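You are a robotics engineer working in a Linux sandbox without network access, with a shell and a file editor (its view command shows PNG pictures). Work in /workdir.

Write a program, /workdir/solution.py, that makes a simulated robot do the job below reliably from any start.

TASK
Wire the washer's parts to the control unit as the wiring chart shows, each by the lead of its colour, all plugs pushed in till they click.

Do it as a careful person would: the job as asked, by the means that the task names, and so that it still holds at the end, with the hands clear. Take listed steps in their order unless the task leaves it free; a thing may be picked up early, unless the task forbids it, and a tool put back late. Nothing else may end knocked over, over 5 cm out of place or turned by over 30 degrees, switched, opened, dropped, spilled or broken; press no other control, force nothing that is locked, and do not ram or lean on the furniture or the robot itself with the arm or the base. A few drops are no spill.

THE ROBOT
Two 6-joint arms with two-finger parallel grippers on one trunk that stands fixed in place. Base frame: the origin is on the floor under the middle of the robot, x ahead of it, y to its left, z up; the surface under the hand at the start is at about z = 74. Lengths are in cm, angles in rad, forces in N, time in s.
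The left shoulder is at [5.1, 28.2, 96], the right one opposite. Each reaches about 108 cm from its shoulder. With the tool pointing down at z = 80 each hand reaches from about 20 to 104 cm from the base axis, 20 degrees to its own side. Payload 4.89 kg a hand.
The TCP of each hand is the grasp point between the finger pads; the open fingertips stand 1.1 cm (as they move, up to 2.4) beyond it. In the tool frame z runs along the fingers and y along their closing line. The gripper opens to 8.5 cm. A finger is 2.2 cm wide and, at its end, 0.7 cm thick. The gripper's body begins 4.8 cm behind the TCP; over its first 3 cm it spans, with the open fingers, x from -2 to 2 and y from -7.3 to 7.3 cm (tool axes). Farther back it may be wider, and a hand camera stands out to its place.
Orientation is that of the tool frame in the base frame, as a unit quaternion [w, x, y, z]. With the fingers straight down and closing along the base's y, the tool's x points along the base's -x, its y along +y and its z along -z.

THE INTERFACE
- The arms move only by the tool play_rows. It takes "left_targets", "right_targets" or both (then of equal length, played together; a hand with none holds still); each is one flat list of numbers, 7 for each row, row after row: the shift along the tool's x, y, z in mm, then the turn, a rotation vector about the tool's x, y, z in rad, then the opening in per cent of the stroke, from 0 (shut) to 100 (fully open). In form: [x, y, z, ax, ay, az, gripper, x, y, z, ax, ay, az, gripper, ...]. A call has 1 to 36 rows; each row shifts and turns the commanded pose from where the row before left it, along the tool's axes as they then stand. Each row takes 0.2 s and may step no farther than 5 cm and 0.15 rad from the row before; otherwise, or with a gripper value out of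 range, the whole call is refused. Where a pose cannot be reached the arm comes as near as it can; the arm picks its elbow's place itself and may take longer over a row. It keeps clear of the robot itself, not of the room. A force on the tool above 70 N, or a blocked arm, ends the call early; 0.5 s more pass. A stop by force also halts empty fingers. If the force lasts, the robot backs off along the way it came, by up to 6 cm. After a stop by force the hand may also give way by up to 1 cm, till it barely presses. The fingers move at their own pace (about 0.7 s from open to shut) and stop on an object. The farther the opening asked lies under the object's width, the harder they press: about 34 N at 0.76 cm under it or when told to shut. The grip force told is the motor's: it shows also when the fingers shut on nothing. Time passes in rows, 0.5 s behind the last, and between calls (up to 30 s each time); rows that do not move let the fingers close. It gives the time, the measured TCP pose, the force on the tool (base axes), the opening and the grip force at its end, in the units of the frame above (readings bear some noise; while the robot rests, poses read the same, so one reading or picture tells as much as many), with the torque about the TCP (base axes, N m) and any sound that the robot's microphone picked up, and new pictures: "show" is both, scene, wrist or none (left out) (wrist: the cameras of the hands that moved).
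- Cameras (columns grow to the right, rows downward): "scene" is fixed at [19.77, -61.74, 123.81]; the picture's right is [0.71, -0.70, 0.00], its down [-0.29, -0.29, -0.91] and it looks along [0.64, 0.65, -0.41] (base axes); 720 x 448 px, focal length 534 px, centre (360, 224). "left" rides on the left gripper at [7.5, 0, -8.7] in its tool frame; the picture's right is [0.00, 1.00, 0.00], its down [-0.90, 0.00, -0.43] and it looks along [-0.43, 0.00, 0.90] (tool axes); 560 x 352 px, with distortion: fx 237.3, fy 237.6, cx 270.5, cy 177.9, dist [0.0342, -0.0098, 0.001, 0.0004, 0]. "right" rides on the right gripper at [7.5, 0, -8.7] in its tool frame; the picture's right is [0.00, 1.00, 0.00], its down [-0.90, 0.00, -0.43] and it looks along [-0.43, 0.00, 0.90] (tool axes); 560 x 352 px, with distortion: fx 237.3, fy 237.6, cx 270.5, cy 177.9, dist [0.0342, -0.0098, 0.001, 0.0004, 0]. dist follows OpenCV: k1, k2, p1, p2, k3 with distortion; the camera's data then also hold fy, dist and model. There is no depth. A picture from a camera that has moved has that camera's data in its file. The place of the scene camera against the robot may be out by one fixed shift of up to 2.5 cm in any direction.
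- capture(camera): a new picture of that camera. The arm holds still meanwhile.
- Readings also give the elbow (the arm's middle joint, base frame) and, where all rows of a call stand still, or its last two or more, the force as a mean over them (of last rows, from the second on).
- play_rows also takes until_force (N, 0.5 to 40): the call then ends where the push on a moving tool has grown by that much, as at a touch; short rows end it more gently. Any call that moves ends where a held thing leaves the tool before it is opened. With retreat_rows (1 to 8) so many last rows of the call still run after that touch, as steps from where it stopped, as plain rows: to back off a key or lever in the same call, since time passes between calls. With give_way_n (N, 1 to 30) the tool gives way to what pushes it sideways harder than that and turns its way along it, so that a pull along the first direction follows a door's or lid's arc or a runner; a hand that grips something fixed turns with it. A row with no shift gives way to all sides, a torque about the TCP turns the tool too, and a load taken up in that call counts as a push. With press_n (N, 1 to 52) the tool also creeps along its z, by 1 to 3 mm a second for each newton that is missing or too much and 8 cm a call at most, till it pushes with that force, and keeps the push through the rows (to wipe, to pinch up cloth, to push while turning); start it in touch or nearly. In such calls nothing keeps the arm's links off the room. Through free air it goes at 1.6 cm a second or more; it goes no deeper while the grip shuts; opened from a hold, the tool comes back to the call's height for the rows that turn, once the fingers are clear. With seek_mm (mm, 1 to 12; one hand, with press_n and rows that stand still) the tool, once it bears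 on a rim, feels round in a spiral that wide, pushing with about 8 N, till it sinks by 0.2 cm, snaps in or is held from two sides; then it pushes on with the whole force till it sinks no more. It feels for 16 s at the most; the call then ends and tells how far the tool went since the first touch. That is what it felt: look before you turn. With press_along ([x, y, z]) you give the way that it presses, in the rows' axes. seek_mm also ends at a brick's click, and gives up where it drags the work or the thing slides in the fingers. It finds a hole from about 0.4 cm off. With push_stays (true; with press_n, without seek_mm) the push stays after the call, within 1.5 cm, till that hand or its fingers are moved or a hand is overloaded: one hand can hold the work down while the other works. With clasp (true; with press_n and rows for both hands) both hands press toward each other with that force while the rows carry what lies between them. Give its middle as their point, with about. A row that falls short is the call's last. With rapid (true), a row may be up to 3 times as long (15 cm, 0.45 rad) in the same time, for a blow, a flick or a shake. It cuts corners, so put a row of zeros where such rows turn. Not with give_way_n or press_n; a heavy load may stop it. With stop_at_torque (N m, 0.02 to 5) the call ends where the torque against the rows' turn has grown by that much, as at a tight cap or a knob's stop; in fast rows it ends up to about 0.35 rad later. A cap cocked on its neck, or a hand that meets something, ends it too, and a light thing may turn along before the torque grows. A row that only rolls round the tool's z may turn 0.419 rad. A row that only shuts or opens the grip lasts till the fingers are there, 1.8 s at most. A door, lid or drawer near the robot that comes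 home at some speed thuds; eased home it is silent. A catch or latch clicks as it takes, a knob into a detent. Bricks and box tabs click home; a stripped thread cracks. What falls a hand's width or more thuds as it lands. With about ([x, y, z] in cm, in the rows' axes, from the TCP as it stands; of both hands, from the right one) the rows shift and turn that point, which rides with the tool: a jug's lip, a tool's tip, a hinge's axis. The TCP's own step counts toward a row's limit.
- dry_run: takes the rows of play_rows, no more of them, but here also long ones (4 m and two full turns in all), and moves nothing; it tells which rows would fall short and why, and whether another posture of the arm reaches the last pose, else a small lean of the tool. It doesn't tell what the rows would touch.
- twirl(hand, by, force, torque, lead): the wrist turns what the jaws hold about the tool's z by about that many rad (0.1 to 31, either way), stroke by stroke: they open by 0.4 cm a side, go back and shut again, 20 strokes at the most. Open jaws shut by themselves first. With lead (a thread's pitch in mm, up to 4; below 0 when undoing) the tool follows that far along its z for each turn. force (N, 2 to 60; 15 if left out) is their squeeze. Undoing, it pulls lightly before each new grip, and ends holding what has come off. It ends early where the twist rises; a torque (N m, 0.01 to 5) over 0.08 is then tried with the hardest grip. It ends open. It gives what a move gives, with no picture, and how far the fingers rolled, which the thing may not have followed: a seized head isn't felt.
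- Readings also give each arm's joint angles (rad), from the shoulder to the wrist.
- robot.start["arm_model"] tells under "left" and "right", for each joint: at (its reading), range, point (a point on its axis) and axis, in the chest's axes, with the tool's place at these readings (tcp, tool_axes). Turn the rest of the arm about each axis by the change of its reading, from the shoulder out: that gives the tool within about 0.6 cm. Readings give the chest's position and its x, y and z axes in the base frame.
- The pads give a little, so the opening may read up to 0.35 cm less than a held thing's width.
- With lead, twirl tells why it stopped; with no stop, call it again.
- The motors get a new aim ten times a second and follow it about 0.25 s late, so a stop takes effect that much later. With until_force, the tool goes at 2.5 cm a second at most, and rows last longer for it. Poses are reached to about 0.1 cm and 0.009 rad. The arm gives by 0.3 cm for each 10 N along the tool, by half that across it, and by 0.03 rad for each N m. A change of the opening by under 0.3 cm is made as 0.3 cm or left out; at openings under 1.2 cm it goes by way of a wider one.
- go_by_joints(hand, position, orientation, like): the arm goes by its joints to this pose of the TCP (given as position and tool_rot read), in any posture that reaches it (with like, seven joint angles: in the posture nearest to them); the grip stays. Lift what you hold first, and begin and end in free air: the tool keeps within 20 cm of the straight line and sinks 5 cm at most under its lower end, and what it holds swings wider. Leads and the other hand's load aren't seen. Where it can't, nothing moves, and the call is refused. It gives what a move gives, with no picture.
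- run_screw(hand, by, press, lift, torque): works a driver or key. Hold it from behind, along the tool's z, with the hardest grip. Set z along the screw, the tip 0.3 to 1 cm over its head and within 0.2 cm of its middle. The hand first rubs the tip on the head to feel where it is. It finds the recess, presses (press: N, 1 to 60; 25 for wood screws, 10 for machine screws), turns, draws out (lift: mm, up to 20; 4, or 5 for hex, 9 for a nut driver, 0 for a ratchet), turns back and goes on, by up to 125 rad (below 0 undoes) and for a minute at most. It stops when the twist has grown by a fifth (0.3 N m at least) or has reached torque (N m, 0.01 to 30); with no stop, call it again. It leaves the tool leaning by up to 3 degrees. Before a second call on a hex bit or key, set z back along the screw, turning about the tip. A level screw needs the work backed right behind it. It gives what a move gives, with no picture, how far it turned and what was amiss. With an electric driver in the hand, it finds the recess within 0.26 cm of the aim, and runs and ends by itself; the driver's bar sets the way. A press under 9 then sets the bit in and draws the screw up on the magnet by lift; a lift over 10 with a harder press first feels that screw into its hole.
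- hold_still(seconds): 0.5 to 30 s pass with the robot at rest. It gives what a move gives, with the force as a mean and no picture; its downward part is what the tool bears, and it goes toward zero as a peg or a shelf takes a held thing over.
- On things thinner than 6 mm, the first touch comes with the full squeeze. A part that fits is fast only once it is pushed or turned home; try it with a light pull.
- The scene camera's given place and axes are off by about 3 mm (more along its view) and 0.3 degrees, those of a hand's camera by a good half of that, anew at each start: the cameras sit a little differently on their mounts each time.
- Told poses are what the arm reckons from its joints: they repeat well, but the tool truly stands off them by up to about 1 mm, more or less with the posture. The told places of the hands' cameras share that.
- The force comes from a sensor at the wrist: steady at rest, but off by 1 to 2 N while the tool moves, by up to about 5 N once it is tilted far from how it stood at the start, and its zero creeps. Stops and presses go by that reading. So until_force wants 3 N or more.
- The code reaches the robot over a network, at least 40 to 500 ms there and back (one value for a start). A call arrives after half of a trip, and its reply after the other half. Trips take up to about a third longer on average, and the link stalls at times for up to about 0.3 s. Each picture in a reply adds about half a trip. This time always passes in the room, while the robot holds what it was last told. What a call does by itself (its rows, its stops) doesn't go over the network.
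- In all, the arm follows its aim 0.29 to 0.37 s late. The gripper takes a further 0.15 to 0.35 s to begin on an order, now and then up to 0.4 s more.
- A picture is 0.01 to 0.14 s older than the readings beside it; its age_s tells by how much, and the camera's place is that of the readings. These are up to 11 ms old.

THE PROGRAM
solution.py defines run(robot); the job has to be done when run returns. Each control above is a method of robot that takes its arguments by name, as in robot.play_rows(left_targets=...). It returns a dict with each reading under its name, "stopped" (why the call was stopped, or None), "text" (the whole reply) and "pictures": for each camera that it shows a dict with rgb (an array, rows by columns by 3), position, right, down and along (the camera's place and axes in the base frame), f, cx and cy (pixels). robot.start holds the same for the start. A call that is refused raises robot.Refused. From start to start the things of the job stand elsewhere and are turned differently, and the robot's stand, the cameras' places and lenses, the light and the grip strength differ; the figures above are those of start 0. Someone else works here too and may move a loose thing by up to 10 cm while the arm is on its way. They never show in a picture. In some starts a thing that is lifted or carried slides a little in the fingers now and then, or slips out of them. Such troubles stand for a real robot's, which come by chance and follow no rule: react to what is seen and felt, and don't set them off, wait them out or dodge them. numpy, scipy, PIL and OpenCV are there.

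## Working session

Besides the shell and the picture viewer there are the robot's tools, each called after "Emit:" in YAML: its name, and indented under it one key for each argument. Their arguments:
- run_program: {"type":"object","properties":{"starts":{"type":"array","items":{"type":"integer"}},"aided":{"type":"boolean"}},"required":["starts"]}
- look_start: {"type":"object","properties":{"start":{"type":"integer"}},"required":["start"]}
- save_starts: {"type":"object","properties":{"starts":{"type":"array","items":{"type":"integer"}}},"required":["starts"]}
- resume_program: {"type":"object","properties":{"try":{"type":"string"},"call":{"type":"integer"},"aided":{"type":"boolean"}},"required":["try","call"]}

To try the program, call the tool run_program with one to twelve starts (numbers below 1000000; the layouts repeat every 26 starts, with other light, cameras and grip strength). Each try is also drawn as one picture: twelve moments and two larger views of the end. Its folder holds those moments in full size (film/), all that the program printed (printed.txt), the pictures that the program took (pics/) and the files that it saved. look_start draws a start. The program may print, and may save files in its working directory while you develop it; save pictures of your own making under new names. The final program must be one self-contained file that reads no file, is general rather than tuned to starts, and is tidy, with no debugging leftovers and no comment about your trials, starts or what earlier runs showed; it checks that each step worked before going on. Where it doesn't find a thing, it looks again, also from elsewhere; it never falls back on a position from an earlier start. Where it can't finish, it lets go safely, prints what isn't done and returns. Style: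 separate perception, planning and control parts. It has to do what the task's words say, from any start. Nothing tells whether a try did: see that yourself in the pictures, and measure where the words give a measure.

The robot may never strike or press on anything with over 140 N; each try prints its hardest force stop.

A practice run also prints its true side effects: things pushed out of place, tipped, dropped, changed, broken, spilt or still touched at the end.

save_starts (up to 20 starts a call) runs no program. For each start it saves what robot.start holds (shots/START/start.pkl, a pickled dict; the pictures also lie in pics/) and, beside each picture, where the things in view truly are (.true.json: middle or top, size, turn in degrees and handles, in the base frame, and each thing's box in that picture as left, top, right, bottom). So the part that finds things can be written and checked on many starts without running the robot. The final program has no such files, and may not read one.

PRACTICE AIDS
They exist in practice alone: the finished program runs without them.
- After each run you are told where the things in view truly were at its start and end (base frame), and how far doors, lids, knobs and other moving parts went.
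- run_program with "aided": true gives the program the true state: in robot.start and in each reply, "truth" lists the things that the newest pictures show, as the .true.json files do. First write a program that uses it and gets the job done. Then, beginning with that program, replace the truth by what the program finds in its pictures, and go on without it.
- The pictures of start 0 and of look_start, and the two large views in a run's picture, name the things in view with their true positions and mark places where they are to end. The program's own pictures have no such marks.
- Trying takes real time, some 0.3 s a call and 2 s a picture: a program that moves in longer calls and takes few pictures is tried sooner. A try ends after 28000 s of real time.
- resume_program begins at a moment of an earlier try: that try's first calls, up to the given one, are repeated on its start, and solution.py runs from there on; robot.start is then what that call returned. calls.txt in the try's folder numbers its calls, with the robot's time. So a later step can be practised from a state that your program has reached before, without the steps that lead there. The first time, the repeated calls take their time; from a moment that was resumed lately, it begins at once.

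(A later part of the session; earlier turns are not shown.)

```bash
cd /workdir; cat src/00_head.py src/50_plan.py src/60_arms.py
```

```text
"""Wire the washer's parts to the control unit as the wiring chart shows.

Perception reads the chart, finds the sockets and follows the leads with the hand cameras.
Planning chooses the next plug and a grip on it that touches nothing else.
Control moves the arms, pushes the plugs home and checks every step.
Lengths are in cm, angles in rad, forces in N.
"""
import itertools
from collections import Counter
from dataclasses import dataclass, field, replace

import cv2
import numpy as np
from scipy import ndimage
from scipy.linalg import block_diag
from scipy.optimize import least_squares, minimize
from scipy.spatial import cKDTree
from scipy.spatial.transform import Rotation

HANDS = ("left", "right")
OTHER = {"left": "right", "right": "left"}
UP = np.array([0.0, 0.0, 1.0])
DEG = np.pi / 180

TABLE_Z = 74.0
SOCKET_HOLE = (1.6, 1.0)             # width and height of the dark opening
SOCKET_RIM = (2.36, 1.76)
BODY = np.array([3.0, 1.9, 1.6])     # plug frame: origin mid body, x to the nose, z across the flats
NOSE = np.array([1.0, 1.5, 0.9])
BOOT = np.array([0.7, 0.8, 0.8])
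LEAD_RADIUS = 0.22
STROKE = 8.5
# A finger by height above its tip: half its width, and how far it stands out beyond its pad's face.
FINGER = np.array([[0, 1.1, 0.75], [1.0, 1.1, 0.75], [1.7, 1.1, 1.4], [4.6, 1.4, 3.1], [6.0, 2.0, 3.6],
                   [8.8, 2.0, 5.0], [10.0, 3.8, 5.2]])


def unit(v):
    return v / np.linalg.norm(v, axis=-1, keepdims=True)


def rotation(vector):
    return Rotation.from_rotvec(vector).as_matrix()


def turn_between(a, b):
    """The rotation vector, in a's axes, that leads from orientation a to b."""
    return Rotation.from_matrix(a.T @ b).as_rotvec()


def heading_frame(heading):
    return rotation(UP * heading)


def tool_axes(heading, pitch, roll=0.0):
    """Fingers down, camera behind them; pitch swings them toward the heading, roll to its left."""
    return (heading_frame(heading) @ rotation([roll, 0, 0]) @ rotation([0, -pitch, 0])
            @ np.diag([-1.0, 1.0, -1.0]))


def tool_pose(reply, hand):
    w, x, y, z = reply[hand + "_tool_rot"]
    return np.array(reply[hand + "_position"], float), Rotation.from_quat([x, y, z, w]).as_matrix()


def tip_reach(opening):
    """How far the fingertips stand beyond the TCP."""
    return np.interp(opening, [0, 3.0, 4.8, 6.5, STROKE], [2.4, 2.37, 2.25, 1.85, 1.1])


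# ---------------------------------------------------------------- planning: grips

# Fronts of the parts and of what stands on them: depth behind the sockets' faces, and height.
WALLS = [(0.0, 9.3), (1.0, 13.5)]
CAMERA_BOX = CORNERS * [4.0, 5.0, 4.5] + [7.5, 0, -12.0]      # from the fingertips, tool axes
MOST_TURN = 145 * DEG
SETTINGS = (-48 * DEG, 35 * DEG)     # how far the hand can pitch with its fingertips at the table
PIN_DISTANCE = 12.0                  # room that a hand on the plug needs behind it


@dataclass
class Grip:
    """A way to take a plug. quarter: how many quarter turns the hand is headed off the plug's nose."""
    plug: Plug
    quarter: int
    tip: np.ndarray
    axes: np.ndarray
    opening: float
    entry: np.ndarray                # the fingers come down this far off, and push leads aside from there
    cost: float
    setting: float = 0.0             # the hand's pitch for laying the plug down flat
    spin: float = 0.0                # which way that rolls a plug that lies on its side

    def pose(self, offset=0.0, height=0.0):
        return self.tip + offset - (tip_reach(self.opening) + height) * self.axes[:, 2], self.axes

    def following(self, plug):
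        """The same grip on the plug's corrected place."""
        turn = heading_frame(plug.heading - self.plug.heading)
        return replace(self, plug=plug, tip=plug.centre + turn @ (self.tip - self.plug.centre),
                       axes=turn @ self.axes, entry=turn @ self.entry)


def wrapped(angle, period=2 * np.pi):
    return (angle + period / 2) % period - period / 2


def side_grips(plug, quarter):
    """Grips across the plug's sides; with quarter 0 the nose points away from the camera."""
    sign, heading = 1 - quarter, plug.heading + quarter * np.pi / 2
    slope, lean = sign * np.arcsin(plug.axes[2, 0]), sign * wrapped(plug.roll, np.pi / 2)
    rolls = np.r_[np.array([0, 7, -7, 14, -14]) * DEG, [lean] * int(abs(lean) > 4 * DEG)]
    for pitch, roll in itertools.product((8 * DEG, 15 * DEG), rolls[np.abs(rolls - lean) < 20 * DEG]):
        axes, askew = tool_axes(heading, pitch + slope, roll), abs(roll - lean)
        up = heading_frame(heading) @ rotation([roll, 0, 0]) @ UP
        width = BODY[1] * np.cos(askew) + BODY[2] * np.sin(askew)
        for slide, lift, gap in itertools.product((-0.35, 0.05, -0.8, -1.2), (-0.3, -0.1, 0.1, 0.3), (0.5, 0.28)):
            cost = (0.15 * abs(slide + 0.35) + 0.6 * (lift + 0.3) ** 2 + 0.7 * askew + 0.4 * (0.5 - gap)
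                    + 0.2 * (15 * DEG - pitch) + 1.0 * plug.on_side)
            for entry in (0, 1.5, -1.5, 3.0, -3.0, 4.5, -4.5):
                yield Grip(plug, quarter, plug.place([slide, 0, 0]) + lift * up, axes, width + 2 * gap,
                           entry * heading_frame(plug.heading)[:, 0], cost + bool(entry) * (0.15 + 0.02 * abs(entry)),
                           pitch)


def end_grips(plug, quarter):
    """Grips from nose to boot, for a plug whose sides can't be reached or that has to be rolled over."""
    sign = 2 - quarter
    for pitch, skew, back in itertools.product(np.array([20, 32, -25, -44]) * DEG, (0, 12, -12), (0, 0.35, 0.7, 1.0)):
        axes = tool_axes(plug.heading + quarter * np.pi / 2 + skew * DEG, pitch)
        flat = pitch - sign * plug.roll + np.array([-np.pi, 0, np.pi])
        settings = np.clip(flat, *SETTINGS)
        left, setting = min(zip(np.abs(flat - settings), settings))
        for middle, lift, opening in ((0.5, 0.27, 4.9), (0.0, 0.55, 3.9)):
            cost = 0.4 * abs(pitch - 20 * DEG) / (1 + 4 * plug.on_side) + 0.015 * abs(skew) + 0.4 * abs(back - 0.2)
            yield Grip(plug, quarter, plug.place([middle, 0, 0]) - lift * axes[:, 2] + np.sign(pitch) * back * axes[:, 0],
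                       axes, opening + 0.015 * abs(skew), np.zeros(3), cost + 0.8 * (lift - 0.27) + 1.5 * left ** 2,
                       setting, plug.on_side * np.sign(sign * (setting - pitch)))


def intrusion(tips, axes, openings, points, radius):
    """For each pose of the hand: how deep the worst of the points lies in the fingers or between them."""
    if len(points) == 0:
        return np.zeros(len(tips))
    local = (points - tips[:, None]) @ axes
    height = -local[..., 2]
    half, outer = (np.interp(height, FINGER[:, 0], FINGER[:, k]) for k in (1, 2))
    depth = np.minimum(np.minimum(half - np.abs(local[..., 0]), height), openings[:, None] / 2 + outer - np.abs(local[..., 1]))
    return np.clip(depth.max(1) + radius, 0, 0.7)


def clearances(tips, axes, openings, board):
    """For each pose of the hand: how far it stays above the table, and off the parts on the board."""
    heights = np.array([0, 1.7, 3.2, 4.6, 6.0, 7.4, 8.8, 10.0, 13.0, 16.5, 20.0])
    half, outer = (np.interp(heights, FINGER[:, 0], FINGER[:, k]) for k in (1, 2))
    wide = np.minimum(openings[:, None] / 2 + outer, 6.5)
    corners = [np.stack(np.broadcast_arrays(x * half, y * wide, -heights), -1) for x in (1, -1) for y in (1, -1)]
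    corners = np.concatenate(corners + [np.broadcast_to(CAMERA_BOX, (len(tips), 8, 3))], axis=1)
    depth, lateral, height = np.moveaxis(board.local(tips[:, None] + corners @ axes.transpose(0, 2, 1)), -1, 0)
    ends = board.local(board.sockets)[[0, -1], 1]
    beyond = np.maximum(lateral - ends[0], ends[1] - lateral) - 8.5
    walls = [np.maximum(np.maximum(front - depth, height - top), beyond) for front, top in WALLS]
    return height.min(1), np.min(walls, axis=(0, 2))


def obstacles(plug, scene, centre, radius=9.0):
    """Points of the leads and of the other plugs near a place, without the plug's own tail."""
    own = plug.local(scene.leads[plug.colour])
    tail = (own[:, 0] < 0) & (own[:, 0] > -8) & (np.abs(own[:, 1]) < 0.6 - 0.12 * own[:, 0]) & (own[:, 2] < 1 - 0.3 * own[:, 0])
    leads = np.vstack([points[~tail] if colour == plug.colour else points for colour, points in scene.leads.items()])
    solids = np.vstack([other.surface() for other in scene.plugs if other is not plug] + [np.zeros((0, 3))])
    return (points[np.linalg.norm(points[:, :2] - centre[:2], axis=1) < radius] for points in (leads, solids))


def best_grip(plug, quarters, scene, board, failed):
    """The grip that is surest and disturbs least, unlike those that have failed; None if none is safe."""
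    grips = [grip for quarter in quarters if abs(wrapped(plug.heading + quarter * np.pi / 2)) < MOST_TURN
             for grip in (end_grips if quarter % 2 else side_grips)(plug, quarter)]
    if not grips:
        return None
    tips, axes, openings, entries, costs, spins = (np.array([getattr(grip, name) for grip in grips])
                                                   for name in ("tip", "axes", "opening", "entry", "cost", "spin"))
    leads, solids = obstacles(plug, scene, plug.centre)
    for share in (1.0, 0.5, 0.0):
        floor, wall = clearances(tips + share * entries, axes, openings, board)
        costs = costs + np.where((floor < 0.15) | (wall < 0.15), np.inf, 0.2 * np.clip(0.5 - wall, 0, 1))
        safe = np.isfinite(costs)
        poses = (tips + share * entries)[safe], axes[safe], openings[safe]
        costs[safe] += ((2.0 if share == 1 else 0.2) * intrusion(*poses, leads, LEAD_RADIUS + 0.05)
                        + 1.5 * intrusion(*poses, solids, 0.2))
    for old in failed:
        apart = (np.linalg.norm(tips + entries - old.tip - old.entry, axis=1) + np.abs(openings - old.opening)
                 + 2 * np.linalg.norm(axes - old.axes, axis=(1, 2)))
        costs = costs + 0.5 * np.exp(-apart / 0.8) + 0.3 * (old.plug.colour == plug.colour) * (spins * old.spin > 0)
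    best = np.argmin(costs)
    return replace(grips[best], cost=costs[best]) if np.isfinite(costs[best]) else None


def other_points(scene, colour):
    """Points of all leads and plugs but those of one colour."""
    return np.vstack([points for other, points in scene.leads.items() if other != colour]
                     + [plug.surface() for plug in scene.plugs if plug.colour != colour])


def gaps(places, points):
    """How far each place is from the nearest of the points, seen from above."""
    return cKDTree(points[:, :2]).query(places[..., :2])[0] if len(points) else np.full(places.shape[:-1], np.inf)


def pin_spot(plug, scene, board):
    """Where a second hand can hold the lead down behind the plug, or None."""
    points = scene.leads[plug.colour]
    behind = -plug.local(points)[:, 0]
    points = points[(behind > PIN_DISTANCE - 1) & (np.linalg.norm(points - plug.centre, axis=1) < PIN_DISTANCE + 4)
                    & (board.local(points)[:, 0] < -6)]
    if len(points) == 0:
        return None
    crowding = np.clip(2.0 - gaps(points, other_points(scene, plug.colour)), 0, None)
    return points[np.argmin(crowding + 0.3 * np.linalg.norm(points - plug.centre, axis=1))]


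# ---------------------------------------------------------------- planning: order of work

LONGEST_SPAN = 45.0                  # how far apart the plugs of a lead can lie without a pull on it
TWO_HANDED = 42.0                    # how far to a side the hands can work on a plug together


@dataclass
class Step:
    """Take a plug with a grip; then plug it into the socket, or lay it where it is easier to take."""
    grip: Grip
    socket: int
    direct: bool
    cost: float


def free_spot(grip, plug, scene, board):
    """The hand's axes and the held plug's place for laying it down flat where there is room to take it again.

    Tight bends twist a lead, so a plug that its lead has turned over is laid where the lead runs straight.
    """
    leads, solids = obstacles(grip.plug, scene, plug.centre, 45.0)
    raised = leads[:, 2] > TABLE_Z + 0.9
    lateral = board.local(plug.centre)[1]
    spots = board.place([[depth, side, BODY[2] / 2] for depth in np.arange(-20, -7.4, 0.5)
                         for side in np.clip(lateral + np.arange(-20, 20.1, 1.0), -50, 50)])
    travel = 0.03 * np.linalg.norm(spots - plug.centre, axis=1) + 0.06 * np.clip(-15 - board.local(spots)[:, 0], 0, None)
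    course = plug.heading
    for other in scene.plugs:
        if other.colour == plug.colour and other is not grip.plug:
            span = np.linalg.norm(spots - other.centre, axis=1)
            travel += 0.15 * np.clip(span - max(np.linalg.norm(plug.centre - other.centre), LONGEST_SPAN), 0, None)
            if grip.plug.on_side:
                travel += 0.06 * np.clip(LONGEST_SPAN - span, 0, None) + 0.3 * np.clip(np.abs(spots[:, 1]) - TWO_HANDED, 0, None)
                way = spots - other.place([-14, 0, 0])
                course = np.arctan2(way[:, 1], way[:, 0])

    def crowding(points, room):
        return np.clip(room - gaps(spine, points).min(1), 0, None)

    choices = []
    for heading in np.arange(-105, 106, 15) * DEG:
        turn = wrapped(heading + grip.quarter * np.pi / 2)
        axes = tool_axes(turn, grip.setting)
        spine = spots[:, None] + np.outer([-2, -0.7, 0.7, 2], heading_frame(heading)[:, 0])
        wall = clearances(spots, np.tile(axes, (len(spots), 1, 1)), np.full(len(spots), grip.opening), board)[1]
        costs = (travel + 0.5 * np.abs(heading - course) + 9 * (abs(turn) > MOST_TURN) + 9 * (wall < 0.5)
                 + 9 * (abs(turn - wrapped(plug.heading + grip.quarter * np.pi / 2)) > 150 * DEG)
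                 + 0.3 * np.clip(2 - wall, 0, 2) + crowding(solids, 3.0) + 0.3 * crowding(leads[raised], 3.5)
                 + 0.3 * crowding(leads[~raised], 1.3) + 0.05 * crowding(leads[~raised], 2.5))
        choices.append((costs.min(), axes, spots[np.argmin(costs)]))
    return min(choices, key=lambda choice: choice[0])[1:]


def pairs(scene, board, wiring):
    """Each loose plug with the socket it is to go to, such that no lead has to cross itself."""
    for colour, sockets in wiring.items():
        plugs = [plug for plug in scene.loose if plug.colour == colour]
        empty = [index for index in sockets if index not in scene.plugged]
        orders = [list(zip(plugs, order)) for order in itertools.permutations(empty, len(plugs))]
        yield from min(orders, key=lambda order: sum(np.sum((plug.centre - board.sockets[i]) ** 2) for plug, i in order))


def hindrance(plug, index, scene, board):
    """How much a lead from this socket would be in the way of the plugs that are still loose."""
    total = 0.0
    for other in scene.loose:
        if other is not plug:
            ahead, beside, _ = (other.centre - board.sockets[index]) @ board.axes
            if ahead > -7.5:
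                total += 2.0 * np.clip((8.5 - abs(beside)) / 2, 0, 1)
            else:
                total += 0.6 * np.clip((5.5 - abs(beside)) / 2, 0, 1) * np.clip((ahead + 24) / 10, 0, 1)
    return total


def front(points, board):
    """The point of a lead that lies nearest to the robot, and its depth."""
    points = points[points[:, 2] < TABLE_Z + 2]
    depths = board.local(points)[:, 0]
    return (points[np.argmin(depths)], depths.min()) if len(points) else (None, 0.0)


def next_haul(scene, board, wiring):
    """For a lead whose plug hangs over the table's front edge: a grip on the lead and where to draw it; else None."""
    for colour, sockets in wiring.items():
        plugs = [plug for plug in scene.plugs if plug.colour == colour]
        points = scene.leads[colour]
        end, depth = front(points, board)
        if len(plugs) != 1 or depth > -22:
            continue
        reach = np.linalg.norm(points - end, axis=1)
        places = points[(reach > 2) & (reach < 8)]
        if len(places) < 4:
            continue
        crowding = np.clip(3.0 - gaps(places, other_points(scene, colour)), 0, None)
        place = places[np.argmin(crowding + 0.1 * np.linalg.norm(places - end, axis=1))]
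        near = points[np.linalg.norm(points - place, axis=1) < 2]
        along = np.linalg.svd(near[:, :2] - near[:, :2].mean(0))[2][0]
        axes = tool_axes(wrapped(np.arctan2(along[1], along[0]), np.pi), 0)
        anchor, empty = board.local(plugs[0].centre), board.local(board.sockets[[i for i in sockets if i not in scene.plugged]])
        swing = np.sqrt(max(np.linalg.norm(place - plugs[0].centre) ** 2 - (anchor[0] + 8) ** 2, 0))
        goal = board.place([-8, anchor[1] + swing * np.sign(empty[-1, 1] - anchor[1]), 0])
        return Grip(plugs[0], 0, place - 0.15 * UP, axes, 2.4, np.zeros(3), 0.0), goal
    return None


def next_step(scene, board, wiring, failed, shifts):
    """The step that is surest now and hinders the later ones least, or None; leads at the table's edge go first.

    failed: the grips that didn't hold; shifts: how often the plug for each socket was laid elsewhere.
    """
    steps = []
    for plug, index in pairs(scene, board, wiring):
        urgency = 0.12 * np.clip(-21 - front(scene.leads[plug.colour], board)[1], 0, 5)
        order = 0.25 * (index != wiring[plug.colour][0]) + hindrance(plug, index, scene, board) - urgency
        grip = best_grip(plug, [0], scene, board, failed) if not plug.on_side else None
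        if grip:
            steps.append(Step(grip, index, True, grip.cost + order))
        if not grip or grip.cost > 0.6:
            grip = best_grip(plug, range(4), scene, board, failed)
            if grip:
                steps.append(Step(grip, index, False, grip.cost + 0.8 + 0.5 * shifts[index] - urgency))
    return min(steps, key=lambda step: step.cost, default=None)


# ---------------------------------------------------------------- control: arms

class Arms:
    """Moves the hands along straight lines and keeps the newest readings."""

    def __init__(self, robot):
        self.robot, self.reply = robot, robot.start
        self.grip = dict.fromkeys(HANDS, STROKE)
        self.calibration = dict.fromkeys(HANDS, (np.zeros(3), np.ones(3, np.float32)))
        self.clicked = False

    def pose(self, hand):
        return tool_pose(self.reply, hand)

    def opening(self, hand):
        return self.reply[hand + "_opening"]

    def force(self, hand):
        return np.array(self.reply[hand + "_wrist_force"], float)

    def view(self, hand):
        view = View(self.reply["pictures"][hand], self.pose(hand), self.opening(hand))
        return view.calibrate(*self.calibration[hand])

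    def rows(self, hand, way, step):
        """Rows that lead through the poses of the way, by at most step cm each."""
        position, axes = self.pose(hand)
        rows = []
        for goal, goal_axes in way:
            turn = turn_between(axes, goal_axes)
            count = int(max(np.linalg.norm(goal - position) / step, np.linalg.norm(turn) / min(0.14, 0.06 * step))) + 1
            for _ in range(count):
                rows.append([*(10 * (goal - position) / count @ axes), *(turn / count)])
                axes = axes @ rotation(turn / count)
            position = goal
        return rows

    def play(self, rows, look=False, **options):
        """Play each hand's rows; False if something stopped them."""
        length = max(len(part) for part in rows.values()) + 2 * look
        padded = {hand: [[*row, 100 * self.grip[hand] / STROKE] for row in part + [[0] * 6] * (length - len(part))]
                  for hand, part in rows.items()}
        for first in range(0, length, 36):
            targets = {hand + "_targets": [float(x) for row in part[first:first + 36] for x in row]
                       for hand, part in padded.items()}
            show = "wrist" if look and first + 36 >= length else "none"
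            self.reply = self.robot.play_rows(**targets, show=show, **options)
            self.clicked |= "snap" in str(self.reply.get("heard")) or "click" in str(self.reply.get("heard"))
            if self.reply["stopped"]:
                return False
        return True

    def move(self, hand, *way, step=4.0, **options):
        return self.play({hand: self.rows(hand, way, step)}, **options)

    def shift(self, hand, offset, **options):
        position, axes = self.pose(hand)
        return self.move(hand, (position + offset, axes), **options)

    def set_grip(self, hand, opening, **options):
        self.grip[hand] = opening
        return self.play({hand: [[0] * 6]}, **options)

    def look(self, ways):
        """Take the hands along their ways, and give the views from where they end."""
        if not self.play({hand: self.rows(hand, way, 4.5) for hand, way in ways.items()}, look=True):
            self.play({hand: [] for hand in ways}, look=True)
        return [self.view(hand) for hand in ways]
```

```bash
cd /workdir; cat src/70_work.py
```

```text
# ---------------------------------------------------------------- control: the work

# Places of the left hand to look from (the right one mirrors them): x, y, z and pitch in degrees.
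BOARD_LOOKS = [(68, 38, 97, 20), (73, 38, 90, 40), (70, 26, 86, 40), (73, 13, 90, 40)]
MORE_BOARD_LOOKS = [(72, 20, 93, 45), (70, 32, 88, 50), (72, 46, 90, 45), (68, 14, 87, 50)]
# The same from the row of sockets: depth, distance from its middle, height over the table, pitch.
LEAD_LOOKS = [(-10, 13, 15, 24), (-21, 18, 21, 24), (-20, 34, 15, 25), (-14, 48, 15, 25), (-3, 34, 15, -28),
              (-3, 26, 15, -28), (-3, 14, 15, -28)]
MORE_LEAD_LOOKS = [(-4, 20, 19, -15), (-4, 48, 18, -25), (-24, 52, 18, -5), (-26, 30, 17, -10), (-24, 13, 16, -5)]
REST = (-26, 44, 22, 0)

LOOK_OPENING = 1.3
CARRY_HEIGHT = 8.0
STANDOFF = 2.5
STIFFNESS = 31.0                     # N for each cm that a hand is held back from its aim
SEATING_PUSH, BINDING_PUSH, MOST_PUSH = 12.0, 20.0, 52.0
ROCKING = 2.5 * DEG
SEATED = NOSE[0]
PATIENCE = 10                        # steps in a row that may bring no plug home


class Setback(Exception):
    """A step didn't work out; the hand lets go and the table is looked at anew."""


def holding(held, centre, axes):
    """The pose of the hand that puts a held plug (tool axes) at this place."""
    tool = axes @ held.axes.T
    return centre - tool @ held.centre, tool


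class Wirer:
    """Does the job plug by plug, and looks at the table after each."""

    def __init__(self, robot):
        self.arms = Arms(robot)
        self.board = self.wiring = self.scene = None
        self.views = []
        self.home = set()
        self.failed = []
        self.shifts = Counter()
        self.pushes = Counter()
        self.hauls = 0

    # -- looking

    def station(self, hand, depth, lateral, height, pitch):
        side = 1 if hand == "left" else -1
        if self.board is None:
            return np.array([depth, side * lateral, height], float), tool_axes(0, pitch * DEG)
        return self.board.place([depth, side * lateral, height]), tool_axes(self.board.heading, pitch * DEG)

    def look_from(self, stations):
        return [view for station in stations
                for view in self.arms.look({hand: [self.station(hand, *station)] for hand in HANDS})]

    def study_board(self):
        """Calibrate the cameras, find the sockets and read the chart; False if that leaves a doubt."""
        arms = self.arms
        views = [arms.view(hand) for hand in HANDS] + self.look_from(BOARD_LOOKS)
        for k, hand in enumerate(HANDS):
            arms.calibration[hand] = mount_error(views[k::2]), table_tint(views[k + 2::2])
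            for view in views[k::2]:
                view.calibrate(*arms.calibration[hand])
        views = views[4:]
        for attempt in range(2):
            board = find_board(views)
            if board and len(board.sockets) == 2 * len(COLOURS):
                self.board = board
                self.wiring = self.study_chart(views)
                if self.wiring:
                    return True
                self.rest()
                self.board = None
            if not attempt:
                views += self.look_from(MORE_BOARD_LOOKS)
        return False

    def study_chart(self, views):
        arms = self.arms
        arms.play({"left": arms.rows("left", [self.station("left", -12, 12, 28, 50)], 4.5),
                   "right": arms.rows("right", [self.station("right", *REST)], 4.5)})
        for station in ((4, 1, 28, 65), (0, 1, 30, 60), (2, 9, 28, 65), (2, -7, 28, 65), (-6, 1, 28, 70)):
            rows = read_chart(*arms.look({"left": [self.station("left", *station)]}))
            wiring = rows and match_chart(rows, self.board, views)
            if wiring:
                break
        arms.move("left", self.station("left", -14, 14, 26, 30))
        return wiring

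    def survey(self):
        """Look over the table, and from more places if a plug is missing."""
        self.arms.grip = dict.fromkeys(HANDS, LOOK_OPENING)
        self.views = self.look_from(LEAD_LOOKS)
        self.scene = find_scene(self.views, self.board, self.wiring)
        if len(self.scene.plugs) < len(self.board.sockets):
            self.views += self.look_from(MORE_LEAD_LOOKS)
            self.scene = find_scene(self.views, self.board, self.wiring)
        self.home = {index for index in self.home
                     if index in self.scene.plugged and self.depth(self.scene.plugged[index], index) > SEATED - 0.35}
        note("scene", self.scene, self.board, self.wiring, self.arms.calibration, len(self.views), sorted(self.home))

    def depth(self, plug, index):
        """How far the plug's nose is in the socket."""
        return (plug.tip - self.board.sockets[index]) @ self.board.axes[:, 0]

    # -- moving

    def rest(self, hands=HANDS):
        self.arms.play({hand: self.arms.rows(hand, [self.station(hand, *REST)], 4.5) for hand in hands})

    def free_hand(self, lateral):
        """The hand for work on this side, with the other one out of its way."""
        hand = HANDS[bool(lateral < 0)]
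        self.rest([OTHER[hand]])
        return hand

    def come_over(self, hand, pose, opening):
        """Bring the hand to a pose from above; gives its view."""
        arms = self.arms
        above = np.append(pose[0][:2], max(pose[0][2], TABLE_Z + 15)), pose[1]
        arms.grip[hand] = opening
        if not (arms.move(hand, above) and arms.move(hand, pose, step=3.0, look=True)):
            raise Setback("the hand was stopped on its way")
        if np.linalg.norm(arms.pose(hand)[0] - pose[0]) > 0.5:
            raise Setback("the place is out of reach")
        return arms.view(hand)

    def withdraw(self, hand):
        """Draw the open hand back along its fingers, and up clear of the leads."""
        position, axes = self.arms.pose(hand)
        back = position - 5 * axes[:, 2]
        self.arms.move(hand, (back, axes), step=2.0)
        depth, lateral, _ = self.board.local(back)
        self.arms.move(hand, (self.board.place([min(depth, -6), lateral, 16]), axes))

    def take(self, hand, grip):
        """Take the plug; gives it in tool axes."""
        arms = self.arms
        view = self.come_over(hand, grip.pose(grip.entry, 5.5), grip.opening)
        plug = plug_below(view, self.views, grip.plug)
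        note("below", plug)
        if plug is None:
            raise Setback("the plug has moved")
        grip = grip.following(plug)
        arms.move(hand, grip.pose(grip.entry, 2.5), step=2.0)
        for offset in [grip.entry, 0.0][:1 + grip.entry.any()]:
            arms.move(hand, grip.pose(offset), step=1.0, until_force=6)
            if np.linalg.norm(arms.pose(hand)[0] - grip.pose(offset)[0]) > 0.45:
                raise Setback("the fingers met something")
        arms.set_grip(hand, 0.0)
        low, high = (2.7, 4.3) if grip.quarter % 2 else (1.4, 2.2)
        if not low < arms.opening(hand) < high:
            raise Setback(f"the fingers closed to {arms.opening(hand):.2f} cm")
        return plug.in_tool(arms.pose(hand))

    def carry(self, hand, *way):
        if not self.arms.move(hand, *way, step=2.0, until_force=18):
            raise Setback(self.arms.reply["stopped"])
        if self.arms.opening(hand) < 1.2:
            raise Setback("the plug slipped out")

    def let_go(self, hand, opening):
        """Open the fingers, with whatever they hold set down first."""
        arms = self.arms
        position, axes = arms.pose(hand)
        if arms.grip[hand] == 0 and arms.opening(hand) > 1.2 and position[2] > TABLE_Z + 4:
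            arms.move(hand, (np.append(position[:2], TABLE_Z + 3.4), axes), step=1.0, until_force=5)
        arms.set_grip(hand, opening)

    def lay_down(self, hand, held, grip):
        """Carry the held plug to a free spot and set it down flat."""
        arms = self.arms
        position, old_axes = arms.pose(hand)
        plug = held.carried_by((position, old_axes))
        axes, spot = free_spot(grip, plug, self.scene, self.board)
        note("spot", spot, axes)
        floor = TABLE_Z - held.carried_by((np.zeros(3), axes)).place(BODY_BLOCK)[:, 2].min()
        goal = np.append((spot - axes @ held.centre)[:2], floor + 0.1)
        tip = goal + tip_reach(grip.opening) * axes[:, 2]
        goal[2] += max(0.15 - clearances(tip[None], axes[None], np.array([grip.opening + 0.2]), self.board)[0][0], 0)
        rise = max(plug.centre[2], TABLE_Z + 4.0)
        above = np.append(spot[:2], rise)
        self.carry(hand, (position - (rise - plug.centre[2]) * old_axes[:, 2], old_axes),
                   (above - old_axes @ held.centre, old_axes), (above - axes @ held.centre, axes))
        arms.move(hand, (goal, axes), step=1.0, until_force=5)

    def pin_lead(self, hand, plug):
        """Hold the lead down behind the plug with shut fingers that lean away from it."""
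        arms, side = self.arms, 1 if hand == "left" else -1
        axes = tool_axes(wrapped(plug.heading + side * np.pi / 2), 0, -side * 50 * DEG)

        def over(point, height):
            return np.append(point[:2], TABLE_Z + height) - tip_reach(0) * axes[:, 2], axes

        view = self.come_over(hand, over(plug.place([-PIN_DISTANCE - 2, 0, 0]), 8), 0.0)
        self.scene.leads[plug.colour] = lead_on_table(view, plug.colour)
        spot = pin_spot(plug, self.scene, self.board)
        note("pin", plug, spot)
        if spot is None or not arms.move(hand, over(spot, 4), step=2.0):
            raise Setback("its lead can't be held down")
        if arms.move(hand, over(spot, 0.3), step=1.0, until_force=4):
            raise Setback("the fingers didn't reach its lead")
        arms.shift(hand, -0.25 * UP)

    def regrip(self, hand, held, grip):
        """Take a plug that was just laid flat by its sides, while the other hand keeps its lead from twisting back."""
        arms, other = self.arms, OTHER[hand]
        position, axes = arms.pose(hand)
        plug = held.carried_by((position, axes))
        try:
            self.pin_lead(other, plug)
            arms.set_grip(hand, grip.opening + 0.2)
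            self.views = arms.look({hand: [(position - 6 * axes[:, 2], axes)]})
            axes = tool_axes(plug.heading, 8 * DEG)
            self.views.append(self.come_over(hand, (plug.centre - 8 * axes[:, 2], axes), 3.5))
            plug = plug_at(self.views, plug.colour, plug.surface())
            note("flat", plug)
            if plug is None or plug.fit < 0.4 or plug.on_side:
                raise Setback("it didn't stay flat")
            self.scene.loose = [plug if old is grip.plug else old for old in self.scene.loose]
            grip = best_grip(plug, [0], self.scene, self.board, [])
            if grip is None:
                raise Setback("there is no room to take it")
            note("regrip", grip)
            return self.take(hand, grip), grip
        finally:
            self.withdraw(other)
            self.rest([other])

    def rock(self, hand, socket):
        """Rock the hand a little about the socket, all ways round, to free a plug that binds."""
        position, axes = self.arms.pose(hand)
        phase = np.linspace(0, np.pi, 21)
        angles = ROCKING * np.sin(phase) * np.array([np.sin(6 * phase), np.sin(4 * phase), np.cos(4 * phase)])
        turns = np.diff(angles).T @ self.board.axes.T @ axes
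        self.arms.play({hand: [[0, 0, 0, *turn] for turn in turns]}, about=((socket - position) @ axes).tolist())

    def press(self, hand, socket, rest_force, room):
        """Push toward the socket, harder each time and yielding to side forces, till the click; then ease off."""
        arms, into = self.arms, self.board.axes[:, 0]
        start = arms.pose(hand)[0]
        for _ in range(14):
            force = arms.force(hand) - rest_force
            push = -force @ into
            note("press", round(push, 1), round((arms.pose(hand)[0] - start) @ into, 2), arms.clicked)
            if push > (SEATING_PUSH if arms.clicked else MOST_PUSH - 3) or (arms.pose(hand)[0] - start) @ into > room:
                break
            step = min(0.3, (MOST_PUSH - push) / STIFFNESS) * into + 0.7 * (force + push * into) / STIFFNESS
            if not arms.shift(hand, step, step=0.15):
                break
            if not arms.clicked and (rest_force - arms.force(hand)) @ into > BINDING_PUSH:
                self.rock(hand, socket)
        for _ in range(3):
            push = (rest_force - arms.force(hand)) @ into
            if push > 6:
                arms.shift(hand, -0.8 * push / STIFFNESS * into, step=0.6)

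    def plug_in(self, hand, gripped, index):
        """Carry the held plug to its socket and push it in; False if it had to be taken away again."""
        arms, board, socket, held = self.arms, self.board, self.board.sockets[index], gripped
        into = board.axes[:, 0]

        def at(depth, left=0.0, up=0.0):
            return holding(held, socket + board.axes @ [depth - BODY[0] / 2 - NOSE[0], left, up], board.axes)

        def depth():
            return (held.carried_by(arms.pose(hand)).tip - socket) @ into

        def find_hole():
            for up in (0.0, 0.3, -0.3):
                arms.move(hand, at(-0.5, up=up), step=0.6)
                arms.move(hand, at(-0.15, up=up))
                arms.play({hand: [[0] * 6] * 3}, press_n=11, seek_mm=4, about=held.tip.tolist(),
                          press_along=(into @ arms.pose(hand)[1]).tolist())
                note("try", turn_between(board.axes, held.carried_by(arms.pose(hand)).axes), held.carried_by(arms.pose(hand)).tip - socket, arms.reply["stopped"])
                if depth() > 0.38 or arms.clicked:
                    return True
            return False

        position, axes = arms.pose(hand)
        rise = TABLE_Z + CARRY_HEIGHT - socket[2]
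        lifted = position - (at(0, up=rise)[0][2] - position[2]) * axes[:, 2]
        self.carry(hand, (lifted, axes), at(-STANDOFF - 3, up=rise), at(-STANDOFF, up=rise))
        arms.move(hand, at(-STANDOFF), step=1.5)
        view, = arms.look({hand: [at(-STANDOFF)]})
        spot, held = match_socket(view, socket, board.axes, 0.45), plug_in_hand(view, gripped)
        note("hand", gripped, held, None if spot is None else spot - socket, 0)
        socket = socket if spot is None else spot
        if 1.7 < arms.opening(hand) < 2.2 and fit_to_plug(held):
            # A touch on the rim beside the hole tells how far the nose truly reaches.
            arms.move(hand, at(-1.1, left=0.5), step=1.0)
            rest_force, arms.clicked = arms.force(hand), False
            touched = not arms.move(hand, at(0.9, left=0.5), step=0.15, until_force=5)
            held = plug_in_hand(view, held, -depth(), 0.03)
            note("touch", gripped, held, touched)
            if touched and fit_to_plug(held) and find_hole():
                self.press(hand, socket, rest_force, SEATED + 0.3 - depth())
                if arms.clicked:
                    self.home.add(index)
                return True
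        arms.move(hand, at(-STANDOFF), step=1.0)
        self.carry(hand, at(-STANDOFF - 3, up=rise))
        return False

    def push_home(self, index):
        """Push a plug that is only part way in, with the fingertips on its back."""
        arms, plug = self.arms, self.scene.plugged[index]
        hand = self.free_hand(plug.centre[1])
        axes = tool_axes(self.board.heading, 15 * DEG)
        grip = Grip(plug, 0, plug.place([-BODY[0] / 2 - 1.6, 0, -0.3]), axes, 2.9, np.zeros(3), 0.0)
        self.pushes[index] += 1
        try:
            self.come_over(hand, grip.pose(height=4.0), grip.opening)
            if not arms.move(hand, grip.pose(), step=1.0, until_force=6):
                raise Setback("the fingers met something")
            arms.set_grip(hand, 1.0)
            arms.clicked = False
            self.press(hand, self.board.sockets[index], arms.force(hand), 2.0)
            if arms.clicked or self.depth(plug, index) > SEATED - 0.12:
                self.home.add(index)
            arms.shift(hand, -0.4 * self.board.axes[:, 0])
            arms.set_grip(hand, grip.opening)
        except Setback as setback:
            print(f"{plug.colour} plug: {setback}")
        self.withdraw(hand)

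    def haul(self, grip, goal):
        """Draw a lead that hangs over the table's edge toward the sockets."""
        arms, hand = self.arms, self.free_hand(grip.tip[1] + goal[1])
        self.hauls += 1
        note("haul", grip, goal, hand)
        try:
            self.come_over(hand, grip.pose(height=4.0), grip.opening)
            arms.move(hand, grip.pose(), step=1.0, until_force=6)
            arms.set_grip(hand, 0.0)
            if not 0.1 < arms.opening(hand) < 0.7:
                raise Setback(f"the fingers closed to {arms.opening(hand):.2f} cm")
            arms.move(hand, grip.pose(height=6.0), grip.pose(goal - grip.tip, 12.0), step=1.5, until_force=8)
            position, axes = arms.pose(hand)
            arms.move(hand, (np.append(position[:2], TABLE_Z + 3.4), axes), step=1.0, until_force=5)
        except Setback as setback:
            print(f"{grip.plug.colour} lead: {setback}")
        arms.set_grip(hand, grip.opening)
        self.withdraw(hand)

    def perform(self, step):
        arms, grip, direct = self.arms, step.grip, step.direct
        plug, socket = grip.plug, self.board.sockets[step.socket]
        hand = self.free_hand(plug.centre[1] + (socket[1] if direct else 15 * plug.on_side * plug.axes[1, 0]))
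        note("step", step, hand)
        try:
            held = self.take(hand, grip)
            if not direct:
                self.shifts[step.socket] += 1
                self.failed.append(grip)
                self.lay_down(hand, held, grip)
                if grip.spin and can_regrip(hand, held.carried_by(arms.pose(hand)), socket):
                    held, grip = self.regrip(hand, held, grip)
                    direct = True
            if direct and not (arms.opening(hand) > 1.75 and self.plug_in(hand, squared(held), step.socket)):
                self.shifts[step.socket] += 1
                self.failed.append(grip)
                self.lay_down(hand, squared(held) if arms.opening(hand) > 1.75 else held, grip)
            arms.set_grip(hand, 2.9 if direct else grip.opening + 0.2)
        except Setback as setback:
            note("setback", str(setback))
            print(f"{plug.colour} plug: {setback}")
            self.failed.append(grip)
            self.let_go(hand, grip.opening)
        self.withdraw(hand)

    def wire(self):
        """Work till all plugs are home or nothing more can be done; gives the sockets that are left."""
        most, idle = 0, 0
        while True:
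            self.survey()
            most, idle = max(most, len(self.home)), 0 if len(self.home) > most else idle + 1
            if idle > PATIENCE:
                break
            halfway = [index for index in self.scene.plugged if index not in self.home and self.pushes[index] < 3]
            if halfway:
                self.push_home(halfway[0])
            elif self.hauls < 6 and (haul := next_haul(self.scene, self.board, self.wiring)):
                self.haul(*haul)
            elif step := next_step(self.scene, self.board, self.wiring, self.failed, self.shifts):
                self.perform(step)
            else:
                break
        self.rest()
        return [index for index in range(len(self.board.sockets)) if index not in self.home]


def can_regrip(hand, plug, socket):
    """Whether the plug's lead runs toward the other hand, and this hand reaches the socket."""
    side = 1 if hand == "left" else -1
    return side * plug.axes[1, 0] > 0.5 and side * socket[1] > -12


def fit_to_plug(held):
    """Whether a plug (tool axes) still sits well enough in the fingers to be pushed in."""
    tip = held.local(np.array([0, 0, tip_reach(BODY[1])]))
    return (-1.7 < tip[0] < 0.45 and tip[2] < 0.6 and -2 * DEG < np.arcsin(held.axes[2, 0]) < 38 * DEG
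            and held.axes[1, 1] > np.cos(20 * DEG))


def run(robot):
    wirer = Wirer(robot)
    if not wirer.study_board():
        print("Not done: the sockets or the wiring chart could not be made out. Nothing was touched.")
        return
    left = wirer.wire()
    for colour, (port, part) in wirer.wiring.items():
        for index, name in ((port, "the control unit"), (part, "its part")):
            if index in left:
                print(f"Not done: the {colour} lead is not plugged into {name}.")
    if not left:
        print("Done: all plugs are home.")
```

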